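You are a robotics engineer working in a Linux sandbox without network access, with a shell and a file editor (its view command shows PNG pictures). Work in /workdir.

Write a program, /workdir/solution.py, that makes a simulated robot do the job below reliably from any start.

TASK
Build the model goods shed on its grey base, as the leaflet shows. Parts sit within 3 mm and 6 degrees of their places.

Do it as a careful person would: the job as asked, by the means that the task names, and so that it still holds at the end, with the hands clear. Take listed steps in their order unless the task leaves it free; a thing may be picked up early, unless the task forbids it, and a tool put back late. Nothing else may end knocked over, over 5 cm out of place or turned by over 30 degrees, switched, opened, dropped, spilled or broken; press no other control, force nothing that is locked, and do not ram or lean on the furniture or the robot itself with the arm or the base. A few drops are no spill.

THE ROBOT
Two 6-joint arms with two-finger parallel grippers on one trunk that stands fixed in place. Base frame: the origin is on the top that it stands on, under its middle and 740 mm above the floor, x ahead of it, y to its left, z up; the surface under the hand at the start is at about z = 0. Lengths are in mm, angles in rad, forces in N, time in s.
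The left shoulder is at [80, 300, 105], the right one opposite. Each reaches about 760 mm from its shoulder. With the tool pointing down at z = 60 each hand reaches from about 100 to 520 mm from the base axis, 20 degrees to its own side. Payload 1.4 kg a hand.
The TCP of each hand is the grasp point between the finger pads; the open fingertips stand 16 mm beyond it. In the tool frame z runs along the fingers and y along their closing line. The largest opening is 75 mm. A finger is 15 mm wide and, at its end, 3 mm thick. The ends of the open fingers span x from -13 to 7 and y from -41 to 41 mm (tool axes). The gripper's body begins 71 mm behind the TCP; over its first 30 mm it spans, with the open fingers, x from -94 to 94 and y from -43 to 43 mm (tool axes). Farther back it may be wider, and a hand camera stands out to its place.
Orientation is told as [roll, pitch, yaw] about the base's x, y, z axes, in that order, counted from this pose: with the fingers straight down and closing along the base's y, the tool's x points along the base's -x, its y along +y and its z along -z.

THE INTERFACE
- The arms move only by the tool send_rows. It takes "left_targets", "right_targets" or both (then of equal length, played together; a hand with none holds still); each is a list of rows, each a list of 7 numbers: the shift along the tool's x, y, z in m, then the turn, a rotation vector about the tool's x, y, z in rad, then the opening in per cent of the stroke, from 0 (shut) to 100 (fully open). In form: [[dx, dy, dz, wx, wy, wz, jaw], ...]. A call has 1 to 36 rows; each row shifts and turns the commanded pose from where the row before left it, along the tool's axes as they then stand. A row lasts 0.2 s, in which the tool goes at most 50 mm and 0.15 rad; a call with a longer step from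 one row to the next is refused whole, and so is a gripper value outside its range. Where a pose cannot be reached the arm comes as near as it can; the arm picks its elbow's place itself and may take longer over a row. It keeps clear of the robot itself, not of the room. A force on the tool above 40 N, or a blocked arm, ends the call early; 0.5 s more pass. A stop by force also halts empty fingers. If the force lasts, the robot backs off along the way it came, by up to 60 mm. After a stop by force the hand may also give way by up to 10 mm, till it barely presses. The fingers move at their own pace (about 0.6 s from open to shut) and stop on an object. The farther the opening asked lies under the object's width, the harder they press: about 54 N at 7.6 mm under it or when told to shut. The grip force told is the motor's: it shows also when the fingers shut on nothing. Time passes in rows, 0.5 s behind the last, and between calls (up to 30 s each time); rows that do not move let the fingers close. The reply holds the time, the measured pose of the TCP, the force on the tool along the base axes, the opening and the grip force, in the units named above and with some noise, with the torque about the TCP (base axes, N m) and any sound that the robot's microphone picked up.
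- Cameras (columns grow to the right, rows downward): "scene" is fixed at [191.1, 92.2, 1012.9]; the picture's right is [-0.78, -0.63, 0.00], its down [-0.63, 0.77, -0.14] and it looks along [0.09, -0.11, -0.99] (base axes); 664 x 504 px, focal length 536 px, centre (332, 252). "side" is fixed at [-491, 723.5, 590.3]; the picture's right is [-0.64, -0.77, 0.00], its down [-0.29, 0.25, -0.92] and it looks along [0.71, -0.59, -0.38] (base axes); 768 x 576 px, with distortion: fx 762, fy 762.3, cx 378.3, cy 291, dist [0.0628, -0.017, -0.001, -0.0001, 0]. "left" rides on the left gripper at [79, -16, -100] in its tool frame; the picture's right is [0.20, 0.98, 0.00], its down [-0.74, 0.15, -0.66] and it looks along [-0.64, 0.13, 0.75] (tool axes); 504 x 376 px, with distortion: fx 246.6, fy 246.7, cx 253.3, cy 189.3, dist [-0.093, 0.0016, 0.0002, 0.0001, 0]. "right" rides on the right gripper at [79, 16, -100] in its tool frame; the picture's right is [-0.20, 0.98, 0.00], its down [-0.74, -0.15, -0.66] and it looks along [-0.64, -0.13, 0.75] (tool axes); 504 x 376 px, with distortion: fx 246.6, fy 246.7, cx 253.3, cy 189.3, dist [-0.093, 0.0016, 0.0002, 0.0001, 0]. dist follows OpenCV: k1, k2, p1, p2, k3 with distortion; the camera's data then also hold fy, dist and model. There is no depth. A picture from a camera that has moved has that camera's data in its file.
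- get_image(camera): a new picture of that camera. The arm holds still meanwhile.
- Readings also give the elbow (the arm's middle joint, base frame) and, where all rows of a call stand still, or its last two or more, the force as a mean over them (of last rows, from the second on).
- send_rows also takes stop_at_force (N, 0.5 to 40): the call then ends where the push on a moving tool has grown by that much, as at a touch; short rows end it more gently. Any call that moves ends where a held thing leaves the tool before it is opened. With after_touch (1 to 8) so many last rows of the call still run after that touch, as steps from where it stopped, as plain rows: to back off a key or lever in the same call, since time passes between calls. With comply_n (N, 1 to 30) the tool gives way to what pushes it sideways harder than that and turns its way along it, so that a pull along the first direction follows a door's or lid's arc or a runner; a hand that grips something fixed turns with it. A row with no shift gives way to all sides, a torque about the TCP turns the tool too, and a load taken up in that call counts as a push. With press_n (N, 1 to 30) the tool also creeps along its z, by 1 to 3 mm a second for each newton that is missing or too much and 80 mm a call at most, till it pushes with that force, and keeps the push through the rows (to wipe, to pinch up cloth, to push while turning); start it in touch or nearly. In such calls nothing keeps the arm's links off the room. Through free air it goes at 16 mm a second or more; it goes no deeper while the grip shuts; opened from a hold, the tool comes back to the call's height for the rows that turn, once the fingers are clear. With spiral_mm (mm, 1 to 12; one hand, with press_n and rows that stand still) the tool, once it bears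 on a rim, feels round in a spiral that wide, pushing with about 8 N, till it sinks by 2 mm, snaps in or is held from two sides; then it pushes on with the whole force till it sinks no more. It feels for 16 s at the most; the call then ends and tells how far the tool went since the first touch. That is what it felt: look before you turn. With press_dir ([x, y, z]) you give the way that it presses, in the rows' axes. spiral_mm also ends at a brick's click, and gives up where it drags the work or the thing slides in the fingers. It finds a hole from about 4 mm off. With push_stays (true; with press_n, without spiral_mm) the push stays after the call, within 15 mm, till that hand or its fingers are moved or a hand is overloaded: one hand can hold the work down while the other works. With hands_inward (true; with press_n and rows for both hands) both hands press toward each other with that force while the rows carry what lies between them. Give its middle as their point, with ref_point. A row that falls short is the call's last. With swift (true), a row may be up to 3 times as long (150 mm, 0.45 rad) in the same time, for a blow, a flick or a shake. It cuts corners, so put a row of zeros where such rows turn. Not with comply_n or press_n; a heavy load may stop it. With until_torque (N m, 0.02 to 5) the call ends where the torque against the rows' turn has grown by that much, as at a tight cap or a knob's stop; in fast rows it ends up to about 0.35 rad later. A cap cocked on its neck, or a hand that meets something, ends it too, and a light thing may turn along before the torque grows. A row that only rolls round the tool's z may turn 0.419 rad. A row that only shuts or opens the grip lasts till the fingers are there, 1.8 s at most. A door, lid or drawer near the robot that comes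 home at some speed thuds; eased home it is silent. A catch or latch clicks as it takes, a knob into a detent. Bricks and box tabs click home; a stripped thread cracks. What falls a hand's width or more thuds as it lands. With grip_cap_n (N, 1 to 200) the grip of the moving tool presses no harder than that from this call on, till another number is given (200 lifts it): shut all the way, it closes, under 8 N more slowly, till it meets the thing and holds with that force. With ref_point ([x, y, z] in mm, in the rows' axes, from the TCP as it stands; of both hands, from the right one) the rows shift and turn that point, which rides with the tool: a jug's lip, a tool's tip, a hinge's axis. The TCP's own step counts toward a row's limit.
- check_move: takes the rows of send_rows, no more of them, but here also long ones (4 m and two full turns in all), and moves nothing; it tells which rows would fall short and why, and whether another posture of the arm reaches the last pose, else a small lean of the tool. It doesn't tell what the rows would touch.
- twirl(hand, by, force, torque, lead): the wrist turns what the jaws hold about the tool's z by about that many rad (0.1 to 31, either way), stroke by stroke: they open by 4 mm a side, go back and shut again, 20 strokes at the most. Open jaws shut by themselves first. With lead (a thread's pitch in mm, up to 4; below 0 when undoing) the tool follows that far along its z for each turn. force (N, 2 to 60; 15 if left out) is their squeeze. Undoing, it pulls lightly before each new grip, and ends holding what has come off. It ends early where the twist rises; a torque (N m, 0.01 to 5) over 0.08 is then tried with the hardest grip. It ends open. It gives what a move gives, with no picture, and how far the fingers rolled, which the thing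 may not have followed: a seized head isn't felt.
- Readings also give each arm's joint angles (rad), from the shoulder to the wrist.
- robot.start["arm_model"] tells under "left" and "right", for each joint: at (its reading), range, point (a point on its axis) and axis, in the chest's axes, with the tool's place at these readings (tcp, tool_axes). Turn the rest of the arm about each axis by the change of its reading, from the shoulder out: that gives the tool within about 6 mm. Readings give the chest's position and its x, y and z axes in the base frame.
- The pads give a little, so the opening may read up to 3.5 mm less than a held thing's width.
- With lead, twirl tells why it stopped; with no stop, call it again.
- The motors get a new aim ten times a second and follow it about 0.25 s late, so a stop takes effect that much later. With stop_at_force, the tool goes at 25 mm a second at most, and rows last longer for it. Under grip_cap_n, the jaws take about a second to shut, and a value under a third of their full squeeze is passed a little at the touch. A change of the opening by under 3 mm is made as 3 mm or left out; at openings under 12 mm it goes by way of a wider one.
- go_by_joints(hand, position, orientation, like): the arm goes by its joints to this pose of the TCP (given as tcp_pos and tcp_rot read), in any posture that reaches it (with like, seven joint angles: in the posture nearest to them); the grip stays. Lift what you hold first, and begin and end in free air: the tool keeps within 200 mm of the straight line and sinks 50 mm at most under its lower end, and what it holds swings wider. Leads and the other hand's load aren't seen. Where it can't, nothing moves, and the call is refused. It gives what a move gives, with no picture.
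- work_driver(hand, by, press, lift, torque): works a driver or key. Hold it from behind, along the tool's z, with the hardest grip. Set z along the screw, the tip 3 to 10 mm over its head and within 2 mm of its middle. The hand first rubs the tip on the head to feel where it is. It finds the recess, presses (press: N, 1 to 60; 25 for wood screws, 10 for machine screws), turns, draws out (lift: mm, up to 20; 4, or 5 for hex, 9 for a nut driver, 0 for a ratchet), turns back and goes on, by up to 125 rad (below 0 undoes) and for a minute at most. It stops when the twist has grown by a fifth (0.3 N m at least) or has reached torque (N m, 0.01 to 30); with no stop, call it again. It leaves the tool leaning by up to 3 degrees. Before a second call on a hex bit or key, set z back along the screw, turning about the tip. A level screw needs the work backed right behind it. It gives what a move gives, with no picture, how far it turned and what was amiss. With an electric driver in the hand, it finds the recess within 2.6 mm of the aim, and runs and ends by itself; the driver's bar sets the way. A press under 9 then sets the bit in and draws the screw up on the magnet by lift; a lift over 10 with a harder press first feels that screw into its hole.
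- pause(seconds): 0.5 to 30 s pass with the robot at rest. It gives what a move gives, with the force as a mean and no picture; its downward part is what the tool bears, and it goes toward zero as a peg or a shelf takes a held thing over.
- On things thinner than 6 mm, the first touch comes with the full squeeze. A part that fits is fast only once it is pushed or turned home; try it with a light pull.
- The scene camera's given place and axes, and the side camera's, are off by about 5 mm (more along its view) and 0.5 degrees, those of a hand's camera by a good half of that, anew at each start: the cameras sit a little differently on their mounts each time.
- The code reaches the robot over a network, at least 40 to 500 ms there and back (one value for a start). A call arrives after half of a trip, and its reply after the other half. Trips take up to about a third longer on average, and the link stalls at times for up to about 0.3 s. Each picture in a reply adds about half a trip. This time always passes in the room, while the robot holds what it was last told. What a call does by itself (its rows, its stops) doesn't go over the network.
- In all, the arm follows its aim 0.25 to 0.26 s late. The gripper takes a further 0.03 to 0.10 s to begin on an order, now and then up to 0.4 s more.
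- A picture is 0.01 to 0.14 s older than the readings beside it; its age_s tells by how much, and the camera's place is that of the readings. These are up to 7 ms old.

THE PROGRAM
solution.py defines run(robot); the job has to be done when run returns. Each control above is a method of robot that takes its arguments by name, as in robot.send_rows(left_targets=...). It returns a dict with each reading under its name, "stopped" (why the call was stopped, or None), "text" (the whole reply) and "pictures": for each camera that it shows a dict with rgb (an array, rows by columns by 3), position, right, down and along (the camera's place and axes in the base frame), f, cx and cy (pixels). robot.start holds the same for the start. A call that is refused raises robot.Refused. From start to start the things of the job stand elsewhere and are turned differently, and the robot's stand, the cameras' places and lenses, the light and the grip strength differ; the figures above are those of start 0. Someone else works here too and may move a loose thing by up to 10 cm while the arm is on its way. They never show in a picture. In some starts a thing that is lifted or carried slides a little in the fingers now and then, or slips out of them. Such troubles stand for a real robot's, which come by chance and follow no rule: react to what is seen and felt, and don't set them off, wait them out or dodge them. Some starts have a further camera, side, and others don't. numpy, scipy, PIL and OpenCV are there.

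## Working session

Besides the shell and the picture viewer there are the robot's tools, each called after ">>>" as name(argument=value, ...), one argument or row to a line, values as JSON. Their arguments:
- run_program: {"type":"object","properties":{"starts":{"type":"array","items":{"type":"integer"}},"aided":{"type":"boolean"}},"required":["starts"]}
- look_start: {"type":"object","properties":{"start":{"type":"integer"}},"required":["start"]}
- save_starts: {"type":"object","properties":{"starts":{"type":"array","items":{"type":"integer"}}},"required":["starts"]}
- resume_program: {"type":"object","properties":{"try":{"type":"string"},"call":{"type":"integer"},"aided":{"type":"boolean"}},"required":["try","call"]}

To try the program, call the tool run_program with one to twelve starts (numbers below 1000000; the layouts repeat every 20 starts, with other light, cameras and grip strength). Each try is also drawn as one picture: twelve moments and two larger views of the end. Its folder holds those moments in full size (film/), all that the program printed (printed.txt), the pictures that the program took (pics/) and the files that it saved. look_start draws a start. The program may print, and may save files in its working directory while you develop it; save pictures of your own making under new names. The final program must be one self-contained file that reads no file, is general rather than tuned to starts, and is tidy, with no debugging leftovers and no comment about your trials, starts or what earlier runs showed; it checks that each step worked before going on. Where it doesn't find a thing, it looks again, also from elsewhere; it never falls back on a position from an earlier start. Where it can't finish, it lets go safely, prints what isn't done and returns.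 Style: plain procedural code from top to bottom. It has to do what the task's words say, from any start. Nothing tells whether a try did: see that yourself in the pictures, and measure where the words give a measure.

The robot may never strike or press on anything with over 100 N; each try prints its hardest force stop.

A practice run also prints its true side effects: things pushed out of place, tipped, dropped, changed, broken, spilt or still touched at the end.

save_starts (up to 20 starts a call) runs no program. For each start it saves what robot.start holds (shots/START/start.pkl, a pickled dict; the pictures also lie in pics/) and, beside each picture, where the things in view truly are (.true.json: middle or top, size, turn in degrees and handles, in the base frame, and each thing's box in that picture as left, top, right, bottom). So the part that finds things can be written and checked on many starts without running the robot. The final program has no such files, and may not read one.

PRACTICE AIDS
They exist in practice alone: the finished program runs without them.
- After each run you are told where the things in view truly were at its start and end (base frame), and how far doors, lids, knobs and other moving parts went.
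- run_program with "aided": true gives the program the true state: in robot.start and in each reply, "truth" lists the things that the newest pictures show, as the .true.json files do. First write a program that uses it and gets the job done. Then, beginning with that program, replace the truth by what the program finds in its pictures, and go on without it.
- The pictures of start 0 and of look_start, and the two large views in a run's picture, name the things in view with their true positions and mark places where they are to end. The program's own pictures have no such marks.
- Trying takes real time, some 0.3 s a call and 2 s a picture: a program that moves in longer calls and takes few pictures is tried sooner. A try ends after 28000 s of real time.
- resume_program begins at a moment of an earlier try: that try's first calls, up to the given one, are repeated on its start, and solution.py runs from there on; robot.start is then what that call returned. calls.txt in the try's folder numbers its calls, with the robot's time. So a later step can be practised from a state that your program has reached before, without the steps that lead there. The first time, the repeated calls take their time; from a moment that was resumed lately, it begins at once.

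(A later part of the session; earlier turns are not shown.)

View /workdir/runs/024_start161/film.png

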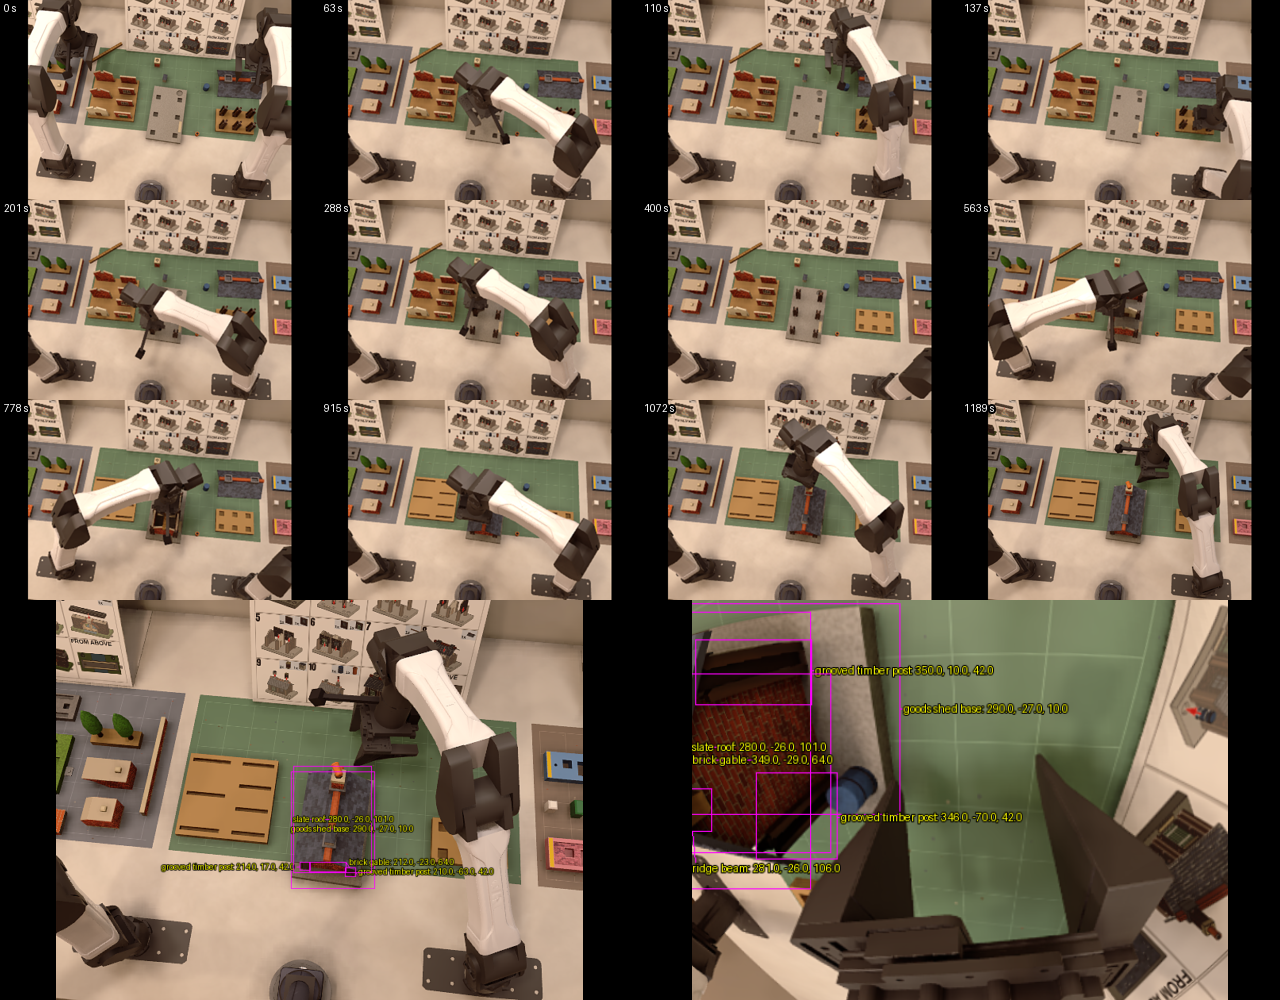

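```bash
cd /workdir; ls; ls dev dev/src; wc -l dev/src/*; ls runs | tail -8; free -m
```

```text
dev
pics
runs
shots
solution.py
start0
v
dev:
__pycache__
a.txt
b.txt
build.sh
bundle.py
camu.py
core.py
diag.py
dv.py
ed.py
expl.py
g9.pkl
g9b.pkl
g9c.pkl
kin.py
lab.py
main_dev.py
old
par.json
par2.json
plan.py
reg.pkl
res.py
resid.py
s9.pkl
sca.pkl
scb.pkl
shp.py
slide.py
sm.sh
src
t1.py
t10.py
t11.py
t2.py
t3.py
t4.py
t5.py
t6.py
t7.py
t8.py
t9.py

dev/src:
a_math.py
b_shapes.py
c_parts.py
d_map.py
e_vision.py
f_arms.py
g_plan.py
h_find.py
h_look.py
i_grasp.py
j_build.py
   85 dev/src/a_math.py
  109 dev/src/b_shapes.py
  101 dev/src/c_parts.py
  107 dev/src/d_map.py
  243 dev/src/e_vision.py
  207 dev/src/f_arms.py
  131 dev/src/g_plan.py
  111 dev/src/h_find.py
  210 dev/src/h_look.py
  127 dev/src/i_grasp.py
  201 dev/src/j_build.py
 1632 total
021_start141
021_start152
022_start141
022_start152
023_start141
023_start163
024_start161
024_start172
               total        used        free      shared  buff/cache   available
Mem:            3984         278        3750          13         159        3706
Swap:              0           0           0
```

```bash
cd /workdir/dev/src; cat a_math.py b_shapes.py c_parts.py
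```

```text
"""Builds the model goods shed as its leaflet shows. Lengths are in mm, angles in rad.

The fixed camera finds the parts. The hand cameras then fit solid models of the parts to the
edges in their pictures, which tells where the hand, the held part and its seat truly are.
"""
import itertools

import cv2
import numpy as np
from scipy.spatial import ConvexHull
from scipy.spatial.transform import Rotation

DEG = np.pi / 180
RANDOM = np.random.default_rng(1)


# ---------------------------------------------------------------- poses

def rotation(vector):
    return cv2.Rodrigues(np.asarray(vector, float))[0]


def rotation_vector(R):
    return Rotation.from_matrix(R).as_rotvec()


def pose(R, p=(0, 0, 0)):
    T = np.zeros(np.shape(R)[:-2] + (4, 4))
    T[..., :3, :3], T[..., :3, 3], T[..., 3, 3] = R, p, 1
    return T


def turn(axis, angles):
    """The poses that are turned by these angles about the axis "x", "y" or "z"."""
    i, j = {"x": (1, 2), "y": (2, 0), "z": (0, 1)}[axis]
    T = np.zeros(np.shape(angles) + (4, 4)) + np.eye(4)
    T[..., i, i] = T[..., j, j] = np.cos(angles)
    T[..., j, i], T[..., i, j] = np.sin(angles), -np.sin(angles)
    return T


def at(x=0.0, y=0.0, z=0.0, yaw=0.0):
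    T = turn("z", yaw)
    T[..., 0, 3], T[..., 1, 3], T[..., 2, 3] = x, y, z
    return T


def inverse(T):
    return np.linalg.inv(T)


def apply(T, points):
    return np.asarray(points, float) @ np.swapaxes(T[..., :3, :3], -1, -2) + T[..., None, :3, 3]


def nudge(six):
    """The pose of a shift and a turn."""
    return pose(rotation(six[3:]), six[:3])


def offset(A, B):
    """The shift and turn that lead from pose A to pose B, in the axes of A."""
    D = inverse(A) @ B
    return np.r_[D[:3, 3], rotation_vector(D[:3, :3])]


def yaw_of(T):
    return np.arctan2(T[1, 0] - T[0, 1], T[0, 0] + T[1, 1])


def lean_of(T):
    return np.arccos(np.clip(T[2, 2], -1, 1))


def spread(x, y, z, roll, pitch, yaw):
    """The covariance of a pose, from deviations in mm and degrees."""
    return np.diag(np.square([x, y, z, roll * DEG, pitch * DEG, yaw * DEG]))


def length(v):
    return np.linalg.norm(v, axis=-1)


def unit(v):
    return v / np.maximum(length(v), 1e-9)[..., None]


# ---------------------------------------------------------------- solid models

# The usual colour of each paint on a face that looks up, and on an upright face.
PAINTS = {
    "table": ((224, 184, 154), (224, 184, 154)),
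    "mat": ((105, 110, 76), (105, 110, 76)),
    "stone": ((170, 137, 114), (54, 37, 22)),
    "hole": ((76, 56, 42), (36, 24, 16)),
    "step": ((222, 175, 129), (120, 85, 55)),
    "rack": ((152, 100, 53), (71, 38, 11)),
    "post": ((58, 31, 19), (48, 23, 12)),
    "brick": ((150, 58, 34), (92, 28, 12)),
    "cream": ((203, 157, 118), (122, 87, 53)),
    "green": ((70, 72, 36), (40, 38, 12)),
    "pane": ((90, 62, 44), (62, 39, 24)),
    "beam": ((148, 93, 46), (52, 24, 5)),
    "slate": ((75, 61, 56), (44, 31, 26)),
    "ridge": ((169, 69, 32), (98, 26, 8)),
    "lead": ((102, 79, 68), (58, 39, 29)),
    "zinc": ((190, 150, 120), (120, 89, 62)),
    "lid": ((88, 72, 68), (60, 46, 42)),
    "flue": ((128, 90, 56), (90, 60, 35)),
    "soot": ((72, 38, 24), (40, 22, 12)),
    "clay": ((195, 92, 40), (107, 36, 7)),
    "blue": ((75, 83, 99), (36, 36, 45)),
    "paper": ((202, 166, 139), (202, 166, 139)),
    "print": ((132, 101, 79), (132, 101, 79)),
    "ink": ((70, 49, 37), (70, 49, 37)),
    "finger": ((52, 36, 27), (46, 31, 22)),
}
PAINT_NAMES = list(PAINTS)
PAINT_COLOURS = np.array(list(PAINTS.values()), float)


def solid(points, paint):
    """The convex solid round these points."""
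    points = np.array(points, float)
    hull = ConvexHull(points)
    planes = hull.equations[np.unique(hull.equations.round(4) + 0.0, axis=0, return_index=True)[1]]
    corners = points[hull.vertices]
    lies_on = np.abs(corners @ planes[:, :3].T + planes[:, 3]) < 0.02
    edges = [(corners[i], corners[j]) for i, j in itertools.combinations(range(len(corners)), 2)
             if (lies_on[i] & lies_on[j]).sum() > 1]
    bounds = np.c_[np.r_[np.eye(3), -np.eye(3)], np.r_[-corners.max(0), corners.min(0)]]
    return {"planes": planes, "paint": PAINT_NAMES.index(paint), "edges": edges, "corners": corners,
            "fence": np.unique(np.r_[planes, bounds].round(4) + 0.0, axis=0)}


def box(xs, ys, zs, paint):
    return solid(list(itertools.product(xs, ys, zs)), paint)


def block(x, y, zs, paint):
    """A box of this length and width, centred on the z axis."""
    return box((-x / 2, x / 2), (-y / 2, y / 2), zs, paint)


def drum(radius, zs, paint, x=0.0, y=0.0, sides=20):
    turns = np.arange(sides) * 2 * np.pi / sides
    return solid([(x + radius * np.cos(a), y + radius * np.sin(a), z) for a in turns for z in zs], paint)


def prism(xs, section, paint):
    """A section in y and z, mirrored in y and drawn out along x."""
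    return solid([(x, side * y, z) for x in xs for y, z in section for side in (-1, 1)], paint)


def plate(outline, thickness, paint):
    """An outline in x and z, made thick along y."""
    return solid([(x, y, z) for x, z in outline for y in (-thickness / 2, thickness / 2)], paint)


def pierced(xs, ys, zs, holes, floor, paint, floor_paint="hole"):
    """A slab with oblong holes (x0, x1, y0, y1) that reach down to the floor, as boxes."""
    solids = [box(xs, ys, (zs[0], floor), paint)]
    cuts = sorted({*ys, *(y for hole in holes for y in hole[2:])})
    for y0, y1 in zip(cuts, cuts[1:]):
        gaps = sorted(x for hole in holes if hole[2] <= y0 < hole[3] for x in hole[:2])
        ends = [xs[0], *gaps, xs[1]]
        solids += [box(span, (y0, y1), (floor, zs[1]), paint) for span in zip(ends[::2], ends[1::2])]
    return solids + [box(hole[:2], hole[2:], (floor, floor + 0.05), floor_paint) for hole in holes]


def along_edges(solids, pitch):
    """Points strewn along the edges of solids, each with its edge's direction and number."""
    strewn = []
    for number, (a, b) in enumerate(edge for s in solids for edge in s["edges"]):
        count = int(length(b - a) / pitch + 0.3)
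        strewn += [(*(a + (b - a) * (k + 0.5) / count), *unit(b - a), number) for k in range(count)]
    return np.reshape(strewn, (-1, 7))


def shape(solids, hulls=None, pitch=1.5, above=-1e3):
    """Packs solids for ray casting and for fitting their edges above this height.
    The hulls are plainer solids to keep clear of."""
    width = max(len(s["planes"]) for s in solids)
    planes = np.tile([0, 0, 0, -1.0], (len(solids), width, 1))
    for i, s in enumerate(solids):
        planes[i, :len(s["planes"])] = s["planes"]
    strewn = along_edges(solids, pitch)
    outside = (np.einsum("nc,skc->nsk", strewn[:, :3], planes[..., :3]) + planes[..., 3]).max(2).min(1) > -0.02
    corners = np.concatenate([s["corners"] for s in solids])
    low, high = corners.min(0), corners.max(0)
    hulls = [box(*zip(low, high), "lead")] if hulls is None else hulls
    return {"planes": planes, "paints": np.array([s["paint"] for s in solids]), "strewn": strewn[outside & (strewn[:, 2] > above)],
            "low": low, "high": high, "hulls": [s["fence"] for s in hulls], "pieces": [s["fence"] for s in solids],
            "outline": np.concatenate([along_edges(hulls, 16.0)[:, :3], *(s["corners"] for s in hulls)])}


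# ---------------------------------------------------------------- the kit

FINGER_SECTIONS = [(13.7, 7, -4, -0.3, 2.5), (0.2, 7.5, -15.8, -0.5, 4.5), (-13.5, 7.5, -27.9, 0.3, 7),
                   (-57.7, 7.6, -68.0, 3.2, 25.0), (-62.0, 7.6, -90.0, 3.2, 25.0)]  # z, front, back, inside, outside
SOCKETS = [(x, y) for x in (-78, -10, 58) for y in (-40, 40)]
RACK_HOLES = [(x, y) for x in (-25, 25) for y in (-48, 0, 48)]
RACK_SLOTS = {"door": (-69, -48), "window 1": (-23, -48), "window 2": (23, -48), "plain": (69, -48),
              "partition": (-69, 42), "gable 1": (0, 42), "gable 2": (69, 42)}
RACKED = {**{f"post {number}": ("post rack", at(*hole, 4)) for number, hole in enumerate(RACK_HOLES, 1)},
          **{name: ("wall rack", at(*slot, 4, np.pi / 2)) for name, slot in RACK_SLOTS.items()}}
DECK = 18.0


def finger(side):
    solids = [solid([(x, side * y, z) for z, *xy in pair for x in xy[:2] for y in xy[2:]], "finger")
              for pair in zip(FINGER_SECTIONS, FINGER_SECTIONS[1:])]
    return shape(solids + [box((-90, 9), sorted((-60 * side, 25 * side)), (-100, -60), "finger")], above=-45)


def oblongs(middles, x_size, y_size):
    return [(x - x_size / 2, x + x_size / 2, y - y_size / 2, y + y_size / 2) for x, y in middles]


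def base():
    slab = pierced((-101.9, 101.9), (-61.9, 61.9), (0, DECK), oblongs(SOCKETS, 16.7, 16.7), 4, "stone")
    step = box((-63.9, -24.2), (-57.9, -48.7), (DECK, 20), "step")
    return shape([*slab, step], [block(204, 124, (0, DECK), "stone")], above=1)


def wall_rack():
    slots = list(RACK_SLOTS.values())
    return shape(pierced((-81.9, 81.9), (-85, 85), (0, 13.7), oblongs(slots[:4], 7.6, 61.1) + oblongs(slots[4:], 7.6, 73.3), 4, "rack"))


def post():
    core = [(4.3, 14), (4.3, 70), (3.9, 74.5)]
    ribs = [(3.5, 14), (3.5, 70), (5, 74.5)]
    solids = [block(16, 16, (0, 14), "post"), solid([(a * w, b * w, z) for w, z in core for a in (-1, 1) for b in (-1, 1)], "post")]
    return shape(solids + [solid([(a * x, b * y, z) for w, z in ribs for x in (w, 8) for y in (w, 8)], "post")
                           for a in (-1, 1) for b in (-1, 1)])


def panel(*joinery):
    return shape([block(58.8, 5.5, (0, 61), "cream"), block(55.9, 5.6, (0, 59.2), "brick"), *joinery])


def notched(half, eaves, peak, notch, floor, thickness, paint):
    """The solids of a gable-shaped plate with a notch in its peak."""
    wall = [(side * x, z) for x, z in ((half, 0), (half, eaves), (notch, floor)) for side in (-1, 1)]
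    horns = [[(side * half, eaves), (side * notch, peak), (side * notch, eaves)] for side in (-1, 1)]
    return [plate(outline, thickness, paint) for outline in (wall, *horns)]


def gable(thickness, *facing):
    hull = plate([(side * x, z) for x, z in ((35.5, 0), (35.5, 71.3), (5.5, 92.2)) for side in (-1, 1)], 6, "cream")
    return shape([*notched(35.4, 71.2, 92.2, 5.5, 80, thickness, "cream"), *facing], [hull])


def roof():
    slopes = [solid([(x, a * y, z) for x in (-82, 82) for y, z in ((56.2, 4.2), (54, 0), (0, 43.1), (0, 39.7))], "slate") for a in (-1, 1)]
    ridge = [prism(xs, ((6, 39.1), (6, 47.8), (3.2, 50.3)), "ridge") for xs in ((-82, -62), (-36, 36), (62, 82))]
    collars = [part for x, dx, dy in ((-47, 14.9, 10.9), (50, 13.9, 13.9))
               for part in pierced((x - dx, x + dx), (-dy, dy), (34, 52.1), oblongs([(x, 0)], 2 * dx - 6.7, 2 * dy - 6.7), 43.2, "lead", "lead")]
    hulls = [prism((-82, 82), ((56, 0), (56, 3), (0, 42)), "slate"), block(164, 12, (38, 50), "ridge")]
    return shape(slopes + ridge + collars, hulls + [box((x - 14, x + 14), (-14, 14), (34, 52), "lead") for x in (-49, 49)])


def leaflet():
    def patch(ys, heights, proud, paint):
        return solid(apply(turn("y", 30 * DEG), list(itertools.product((-proud, 1), ys, heights))), paint)

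    sketches = [patch((y - 30, y + 30), (h - 18, h + 18), 0.1, "print") for y in (-150, -50, 50, 150) for h in (38, 125, 213)]
    return shape([patch((-211, 211), (0, 303), 0, "paper"), patch((-196, -106), (18, 72), 0.2, "ink"),
                  patch((-85, -10), (22, 72), 0.2, "ink"), *sketches],
                 [plate([(-6, 0), (146, 266), (250, 0)], 434, "paper")], pitch=50.0)


FINGERS = {side: finger(side) for side in (-1, 1)}
FORMS = {
    "mat": shape([block(326, 640, (0.4, 0.7), "mat")], pitch=4.0),
    "leaflet": leaflet(),
    "base": base(),
    "post rack": shape(pierced((-41.9, 41.9), (-67.8, 67.8), (0, 13.7), oblongs(RACK_HOLES, 18.1, 18.1), 4, "rack")),
    "wall rack": wall_rack(),
    "post": post(),
    "plain": panel(),
    "window": panel(block(26.3, 5.9, (25.2, 49.7), "pane"), block(29.5, 9, (22.7, 25.2), "cream")),
    "door": panel(block(29.6, 6.2, (0, 38.8), "green"), block(33.9, 11, (38.8, 42.2), "cream")),
    "gable": gable(5.5, *notched(34, 70.1, 89.7, 5.7, 76.7, 5.6, "brick")),
    "partition": gable(5.85),
    "beam": shape([prism((-76, 76), ((5, 0), (5, 11.4), (0, 15)), "beam")]),
    "roof": roof(),
    "chimney": shape([block(19.7, 19.7, (0, 8.5), "cream"), block(19.8, 19.8, (8.5, 32.6), "brick"), block(21.8, 21.8, (32.6, 41.3), "cream"),
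                      drum(6.4, (41.3, 41.35), "flue")]),
    "vent": shape([block(22, 14.3, (0, 25), "zinc"), block(18.1, 14.4, (10.8, 21.6), "pane"),
                   solid([(a * x, b * y, z) for x, y, z in ((12.4, 8.5, 25), (6, 0, 31.4)) for a in (-1, 1) for b in (-1, 1)], "lid")]),
    "barrel": shape([drum(10.7, (0, 29), "blue")]),
    "pot": shape([drum(6.1, (0, 19.9), "clay"), drum(6.7, (19.9, 22), "clay"), drum(4.4, (22, 22.05), "soot")]),
}
```

```bash
cd /workdir/dev/src; cat d_map.py e_vision.py
```

```text
# ---------------------------------------------------------------- the map

# Every thing, arm and camera is a frame with a pose in its parent. COV tells how sure all these
# poses are: each frame has six rows in it, and so has each set of an arm's joint errors.
FRAMES = {}
COV = np.zeros((330, 330))


def put(name, T, cov, parent=None, form=None):
    """Enters a frame anew, forgetting what was known of its pose."""
    frame = FRAMES.setdefault(name, {"rows": slice(6 * len(FRAMES), 6 * len(FRAMES) + 6), "form": form})
    rows = frame["rows"]
    frame.update(T=T, parent=parent, gain=np.eye(len(COV))[rows], errors=np.zeros(6), absent=False, sure=False)
    COV[rows, :] = COV[:, rows] = 0
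    COV[rows, rows] = cov


def loosen(name, cov):
    rows = FRAMES[name]["rows"]
    COV[rows, rows] += cov


def lineage(name):
    return [name] + lineage(FRAMES[name]["parent"]) if name else []


def where(name, seen_from=None):
    frame = FRAMES[name]
    T = where(frame["parent"]) @ frame["T"] if frame["parent"] else frame["T"]
    return inverse(where(seen_from)) @ T if seen_from else T


def things():
    return [name for name, frame in FRAMES.items() if frame["form"] and not any(FRAMES[other]["absent"] for other in lineage(name))]


def family(name):
    """A thing and all that stands on it."""
    return [other for other in things() if name in lineage(other)]


def scenery():
    """The things that do not ride on a hand."""
    return [name for name in things() if not set(lineage(name)) & set(HANDS)]


def kind_of(name):
    return name.rstrip(" 0123456789")


def rates(name, seen_from=None):
    """How the pose of a frame, as seen from another, changes with each row of the map."""
    total = np.zeros((6, len(COV)))
    for other in set(lineage(name)) ^ set(lineage(seen_from)):
        X = where(name, other)
        back = X[:3, :3].T
        carried = np.block([[back, back @ np.cross(np.eye(3), X[:3, 3]).T], [np.zeros((3, 3)), back]])
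        total += (1 if other in lineage(name) else -1) * carried @ FRAMES[other]["gain"]
    return total


def doubt(name, seen_from=None):
    """The deviations of the pose of a frame, as seen from another."""
    A = rates(name, seen_from)
    return np.sqrt(np.diag(A @ COV @ A.T))


def hang(name, parent):
    """From now on the frame moves with this parent."""
    A, rows = rates(name, parent), FRAMES[name]["rows"]
    COV[rows, :] = A @ COV
    COV[:, rows] = COV @ A.T
    FRAMES[name].update(T=where(name, parent), parent=parent)


def correct(step):
    """Nudges all frames and joint errors by their rows of this step."""
    for frame in FRAMES.values():
        frame["T"] = frame["T"] @ nudge(step[frame["rows"]])
        frame["errors"] = frame["errors"] + step[frame["rows"]]
    for hand in HANDS:
        place_arm(hand)


def learn(A, misses, cov):
    """Takes in that the quantities with the rates A are larger by these misses than mapped."""
    gain = COV @ A.T @ np.linalg.inv(A @ COV @ A.T + cov)
    COV[:] -= gain @ A @ COV
    COV[:] = (COV + COV.T) / 2
    correct(gain @ misses)


def settle(name, T, deviations, seen_from=None):
    """Takes in that a frame has this pose, within these deviations in its own axes."""
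    learn(rates(name, seen_from), offset(where(name, seen_from), T), spread(*deviations))


def remember():
    return COV.copy(), {name: dict(frame) for name, frame in FRAMES.items()}


def recall(memory):
    COV[:] = memory[0]
    for name, frame in memory[1].items():
        FRAMES[name].update(frame)


# ---------------------------------------------------------------- pictures and rays

POINT_DOUBT, LINE_DOUBT = 0.55, 0.2  # pixels
TONE_AXES = np.array([[0.58, 0.58, 0.58], [2.13, -2.13, 0], [1.23, 1.23, -2.46]], np.float32).T
GAMMA = 1.7  # on this scale of brightness a blurred edge is steepest where it truly lies
MODEL_DOUBT = spread(0.08, 0.08, 0.08, 0.05, 0.05, 0.05)


def camera_pose(picture):
    left, _, right = np.linalg.svd(np.c_[picture["right"], picture["down"], picture["along"]])
    return pose(left @ right, picture["position"])


def make_view(name, picture):
    rgb = picture["rgb"].astype(np.float32)
    return {"camera": name, "rgb": rgb, "size": np.array(rgb.shape[1::-1]), "slopes": {},
            "focal": np.array([picture["f"], picture.get("fy", picture["f"])]),
            "centre": np.array([picture["cx"], picture["cy"]]),
            "dist": np.array(picture.get("dist", np.zeros(5)), float)}


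def distort(view, xy):
    k1, k2, p1, p2, k3 = view["dist"]
    x, y = xy[..., 0], xy[..., 1]
    r2 = np.minimum(x * x + y * y, 3.0)
    gain = 1 + r2 * (k1 + r2 * (k2 + r2 * k3))
    return np.stack([x * gain + 2 * p1 * x * y + p2 * (r2 + 2 * x * x),
                     y * gain + 2 * p2 * x * y + p1 * (r2 + 2 * y * y)], -1)


def project(view, points):
    """The pixels of points that are given in the camera's axes."""
    return distort(view, points[..., :2] / np.maximum(points[..., 2:], 1.0)) * view["focal"] + view["centre"]


def rays(view, pixels):
    """The directions, in the camera's axes and with z = 1, of these pixels."""
    wanted = (pixels - view["centre"]) / view["focal"]
    xy = wanted.copy()
    for _ in range(12):
        xy += wanted - distort(view, xy)
    return np.concatenate([xy, np.ones_like(xy[..., :1])], -1)


def cast(C, directions, names):
    """What rays from the camera pose C meet first: depth, index into names, usual colour, and colours in light and in shade."""
    count = len(directions)
    falling = directions @ C[2, :3]
    depth = np.where(falling < -1e-3, (-0.3 - C[2, 3]) / np.minimum(falling, -1e-3), 1e4)
    owner, paint, upward = np.full(count, -1), np.zeros(count, int), np.ones(count)
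    for index, name in enumerate(names):
        form, T = FRAMES[name]["form"], where(name)
        local = inverse(T) @ C
        origin, ways = local[:3, 3], directions @ local[:3, :3].T + 1e-9
        a, b = (form["low"] - 0.1 - origin) / ways, (form["high"] + 0.1 - origin) / ways
        enter, leave = np.minimum(a, b).max(1), np.maximum(a, b).min(1)
        near = np.flatnonzero((enter < leave) & (leave > 0) & (enter < depth))
        if not len(near):
            continue
        normals = form["planes"][..., :3]
        rate = (ways[near] @ normals.reshape(-1, 3).T).reshape(len(near), *normals.shape[:2]) + 1e-12
        reach = -(normals @ origin + form["planes"][..., 3]) / rate
        entering = np.where(rate < 0, reach, -1e9)
        enter = entering.max(2)
        enter[(enter > np.where(rate > 0, reach, 1e9).min(2)) | (enter < 0)] = 1e9
        first, each = enter.argmin(1), np.arange(len(near))
        hit = enter[each, first] < depth[near]
        face, chosen = entering[each, first].argmax(1)[hit], near[hit]
        depth[chosen], owner[chosen] = enter[each, first][hit], index
        paint[chosen] = form["paints"][first[hit]]
        upward[chosen] = normals[first[hit], face] @ T[2, :3]
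    lit = np.clip(upward * 2, 0, 2).round()[:, None] / 2
    return depth, owner, PAINT_COLOURS[paint, 0] * lit + PAINT_COLOURS[paint, 1] * (1 - lit), PAINT_COLOURS[paint]


def tone(rgb):
    """Colours as brightness and two hues, on a scale where a step is the same in light and shade."""
    return np.log(rgb + 25.0) @ TONE_AXES


def expected_edges(view, names, spacing=3.0):
    """The edge points of these things that the camera should see, with the colours on either side."""
    C, everything = where(view["camera"]), things()
    found = []
    for index, name in enumerate(names):
        strewn, T = FRAMES[name]["form"]["strewn"], inverse(C) @ where(name)
        seen = apply(T, strewn[:, :3])
        pixels = project(view, seen)
        along = project(view, seen + 0.5 * strewn[:, 3:6] @ T[:3, :3].T) - pixels
        keep = (seen[:, 2] > 15) & (pixels > 3).all(1) & (pixels < view["size"] - 4).all(1)
        keep &= length(along) * seen[:, 2] > 0.08 * view["focal"][0]
        found.append(np.c_[np.full(len(seen), index), strewn[:, :3], seen, pixels, unit(along)[:, ::-1] * (1, -1), strewn[:, 6]][keep])
    found = np.concatenate(found)
    cells = np.c_[found[:, 0], found[:, 7:9] // spacing, found[:, 6] // 4, np.abs(found[:, 9]) // 0.25]
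    found = found[np.unique(cells.astype(int) @ [10 ** 11, 10 ** 8, 10 ** 5, 10, 1], return_index=True)[1]]
    found = found[cast(C, found[:, 4:7] / found[:, 6:7], everything)[0] > found[:, 6] - 0.4]
    pixels, across = found[:, 7:9], found[:, 9:11]
    steps = np.array([-2.2, -0.15, 0.15, 2.2])[:, None, None]
    _, owner, colour, extremes = cast(C, rays(view, (pixels + steps * across).reshape(-1, 2)), everything)
    owner, colour, extremes = owner.reshape(4, -1), colour.reshape(4, -1, 3), extremes.reshape(4, -1, 2, 3)
    jumps = length(np.diff(colour, axis=0))
    own = np.array([everything.index(name) for name in names])[found[:, 0].astype(int)]
    shaded = np.where((owner == own)[..., None], extremes[:, :, 1], colour)
    changes = np.stack([tone(each[2]) - tone(each[1]) for each in (colour, extremes[:, :, 0], shaded)], 1)
    changes = np.where(length(changes)[..., None] > 0.25, changes, changes[:, :1])
    keep = (length(changes[:, 0]) > 0.6) & (jumps[1] > 2.5 * np.maximum(jumps[0], jumps[2])) & (owner[1:3] == own).any(0)
    _, line, crowd = np.unique(found[keep, 0] * 1e4 + found[keep, 11], return_inverse=True, return_counts=True)
    return {"names": names, "index": found[keep, 0].astype(int), "points": found[keep, 1:4],
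            "doubt": np.sqrt(POINT_DOUBT ** 2 + crowd[line] * LINE_DOUBT ** 2),
            "across": across[keep], "changes": changes[keep].astype(np.float32)}


def edge_pixels(view, edges):
    """The pixels of the edge points, and how they move with small nudges of their things."""
    names, each = edges["names"], np.arange(len(edges["index"]))
    T = np.array([where(name, view["camera"]) for name in names])[edges["index"]]
    seen = apply(T, edges["points"][:, None])[:, 0]
    pixels = project(view, seen)
    shifts = np.stack([(project(view, seen + 0.01 * T[:, :3, k]) - pixels) / 0.01 for k in range(3)], -1)
    moves = np.zeros((len(each), len(names), 2, 6))
    moves[each, edges["index"]] = np.concatenate([shifts, np.cross(edges["points"][:, None], shifts)], -1)
    return pixels, moves.transpose(0, 2, 1, 3).reshape(len(each), 2, 6 * len(names))


def freedom(view, names):
    """How far these things may be off in the picture, as a root of their covariance, and the
    step of the map that goes with each of its columns."""
    A = np.concatenate([rates(name, view["camera"]) for name in names])
    root = np.linalg.cholesky(A @ COV @ A.T + np.kron(np.eye(len(names)), MODEL_DOUBT))
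    return A, root, COV @ np.linalg.solve(root, A).T


def sample(image, pixels):
    pixels = pixels.astype(np.float32)
    return cv2.remap(image, pixels[..., 0], pixels[..., 1], cv2.INTER_LINEAR, borderMode=cv2.BORDER_REPLICATE)


def slopes(view, blur):
    """The change of tone along x and y over about four blur widths."""
    if blur not in view["slopes"]:
        soft = cv2.GaussianBlur(tone(view["rgb"]), (0, 0), blur)
        view["slopes"][blur] = [cv2.Sobel(soft, cv2.CV_32F, dx, 1 - dx, scale=np.hypot(blur, 1.2) * 2.5 / 8) for dx in (1, 0)]
    return view["slopes"][blur]


def likeness(change, wanted):
    """From 0 to 1: how well changes of tone match the wanted ones in direction and size."""
    size = length(wanted)
    along = (change * wanted).sum(-1) / size
    aside = np.maximum((change * change).sum(-1) - along * along, 0)
    return np.clip(along / np.maximum(0.6 * size, 0.36), 0, 1) / (1 + aside / (0.2 + 0.12 * along * along))


def search(view, names):
    """The step of the map, within its doubt, that brings these things roughly onto the picture."""
    edges = expected_edges(view, names, 5.0)
    if len(edges["index"]) < 8:
        return np.zeros(len(COV))
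    weights = 1 / np.sqrt(np.bincount(edges["index"])[edges["index"]] + 30.0)
    some = RANDOM.choice(len(weights), min(len(weights), 220), replace=False, p=weights / weights.sum())
    edges = {key: value if key == "names" else value[some] for key, value in edges.items()}
    pixels, moves = edge_pixels(view, edges)
    _, root, steps = freedom(view, names)
    moves = moves.reshape(-1, len(root)) @ root
    _, sizes, axes = np.linalg.svd(moves / np.sqrt(len(pixels)), full_matrices=False)
    axes, sizes = axes[sizes > 0.25], sizes[sizes > 0.25]
    if not (sizes > 0.8).any():
        return np.zeros(len(COV))
    moves, wanted = moves @ axes.T, edges["changes"][:, 0]
    across = edges["across"].astype(np.float32)
    tries = RANDOM.normal(size=(1200, len(sizes))) * np.where(np.arange(len(sizes)) < 3, 1.3, 0.6)
    tries[0] = 0
    for blur in (4.0, 4.0, 2.5, 2.5, 1.5, 1.5, 1.0):
        if blur > 1.5 and blur > 0.8 * sizes[0]:
            continue
        spots = pixels + (tries @ moves.T).reshape(len(tries), -1, 2)
        dx, dy = slopes(view, blur)
        change = sample(dx, spots) * across[:, :1] + sample(dy, spots) * across[:, 1:]
        score = likeness(change, wanted).mean(1) - 0.004 * (tries ** 2).sum(1)
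        best = tries[np.argsort(-score)[:12]]
        tries = np.repeat(best, 30, axis=0)
        tries += RANDOM.normal(size=tries.shape) * np.minimum(0.55 * blur / sizes, 0.6)
        tries[::30] = best
    return steps @ axes.T @ best[0]


def measure(view, edges, pixels, reach):
    """For each edge point, how far across it the picture's own edge lies, and how alike that is."""
    across, steps = edges["across"], np.arange(-reach - 2, reach + 2.1, 0.5)
    spots = pixels[:, None] + steps[:, None] * across[:, None]
    along = across[:, None, ::-1] * (1, -1)
    line = sum(sample(view["rgb"], spots + k * along) for k in (-1.3, 0, 1.3)) / 3
    tones, line = tone(line), (line / 255) ** GAMMA
    alike = likeness((tones[:, 8:] - tones[:, :-8])[:, None], edges["changes"][:, :, None]).max(1)
    rise, way = line[:, 4:] + line[:, 3:-1] - line[:, 1:-3] - line[:, :-4], unit(line[:, 8:] - line[:, :-8])
    before, middle, after = [(rise[:, k:k + way.shape[1]] * way).sum(2) for k in (1, 2, 3)]
    worth = alike * ((middle >= before) & (middle > after))
    worth *= np.clip(middle / ((middle * alike).max(1, keepdims=True) + 1e-4), 0, 1) ** 0.5
    steps, each = steps[4:-4], np.arange(len(pixels))
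    k = (worth * np.exp(-0.5 * (steps / (0.6 * reach)) ** 2)).argmax(1)
    between = 0.5 * (before - after)[each, k] / np.minimum((before - 2 * middle + after)[each, k], -1e-3)
    return steps[k] + 0.5 * np.clip(between, -1, 1), worth[each, k]


def agreement(view, name):
    """From 0 to 1: how closely the edges of a thing lie on the picture's, with short edges weighing as much as long ones."""
    edges = expected_edges(view, [name])
    if len(edges["index"]) < 12:
        return 0.0
    misses, worth = measure(view, edges, edge_pixels(view, edges)[0], 2.5)
    return np.average(np.minimum(2 * worth, 1) * np.exp(-0.5 * (misses / 0.8) ** 2), weights=edges["doubt"] ** -2)


def fit(view, names):
    """Corrects the map till the edges of these things lie on the picture's.

    Returns, for each thing, how many edge points should show and which share of them does.
    """
    before, done = remember(), search(view, names)
    correct(done)
    for reach, softness in ((5.0, 1.5), (3.5, 0.8), (2.5, 0.5)):
        edges = expected_edges(view, names)
        if not len(edges["index"]):
            recall(before)
            return {name: (0, 0.0) for name in names}
        pixels, moves = edge_pixels(view, edges)
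        misses, worth = measure(view, edges, pixels, reach)
        A, root, steps = freedom(view, names)
        moves = np.einsum("nc,nck->nk", edges["across"], moves)
        wanted, moves = misses + moves @ (A @ done), moves @ root
        for width in softness * np.array([3, 2, 1.4, 1, 1]):
            weights = (worth / edges["doubt"] / (1 + (misses / width) ** 2)) ** 2
            known = np.eye(len(root)) + (moves.T * weights) @ moves
            best = np.linalg.solve(known, moves.T @ (weights * wanted))
            misses = wanted - moves @ best
        correct(steps @ best - done)
        done = steps @ best
    COV[:] -= steps @ (np.eye(len(root)) - np.linalg.inv(known)) @ steps.T
    counts = np.bincount(edges["index"], minlength=len(names))
    shown = np.bincount(edges["index"], (np.abs(misses) < 1.0) & (worth > 0.3), len(names))
    return dict(zip(names, zip(counts, shown / np.maximum(counts, 1))))
```

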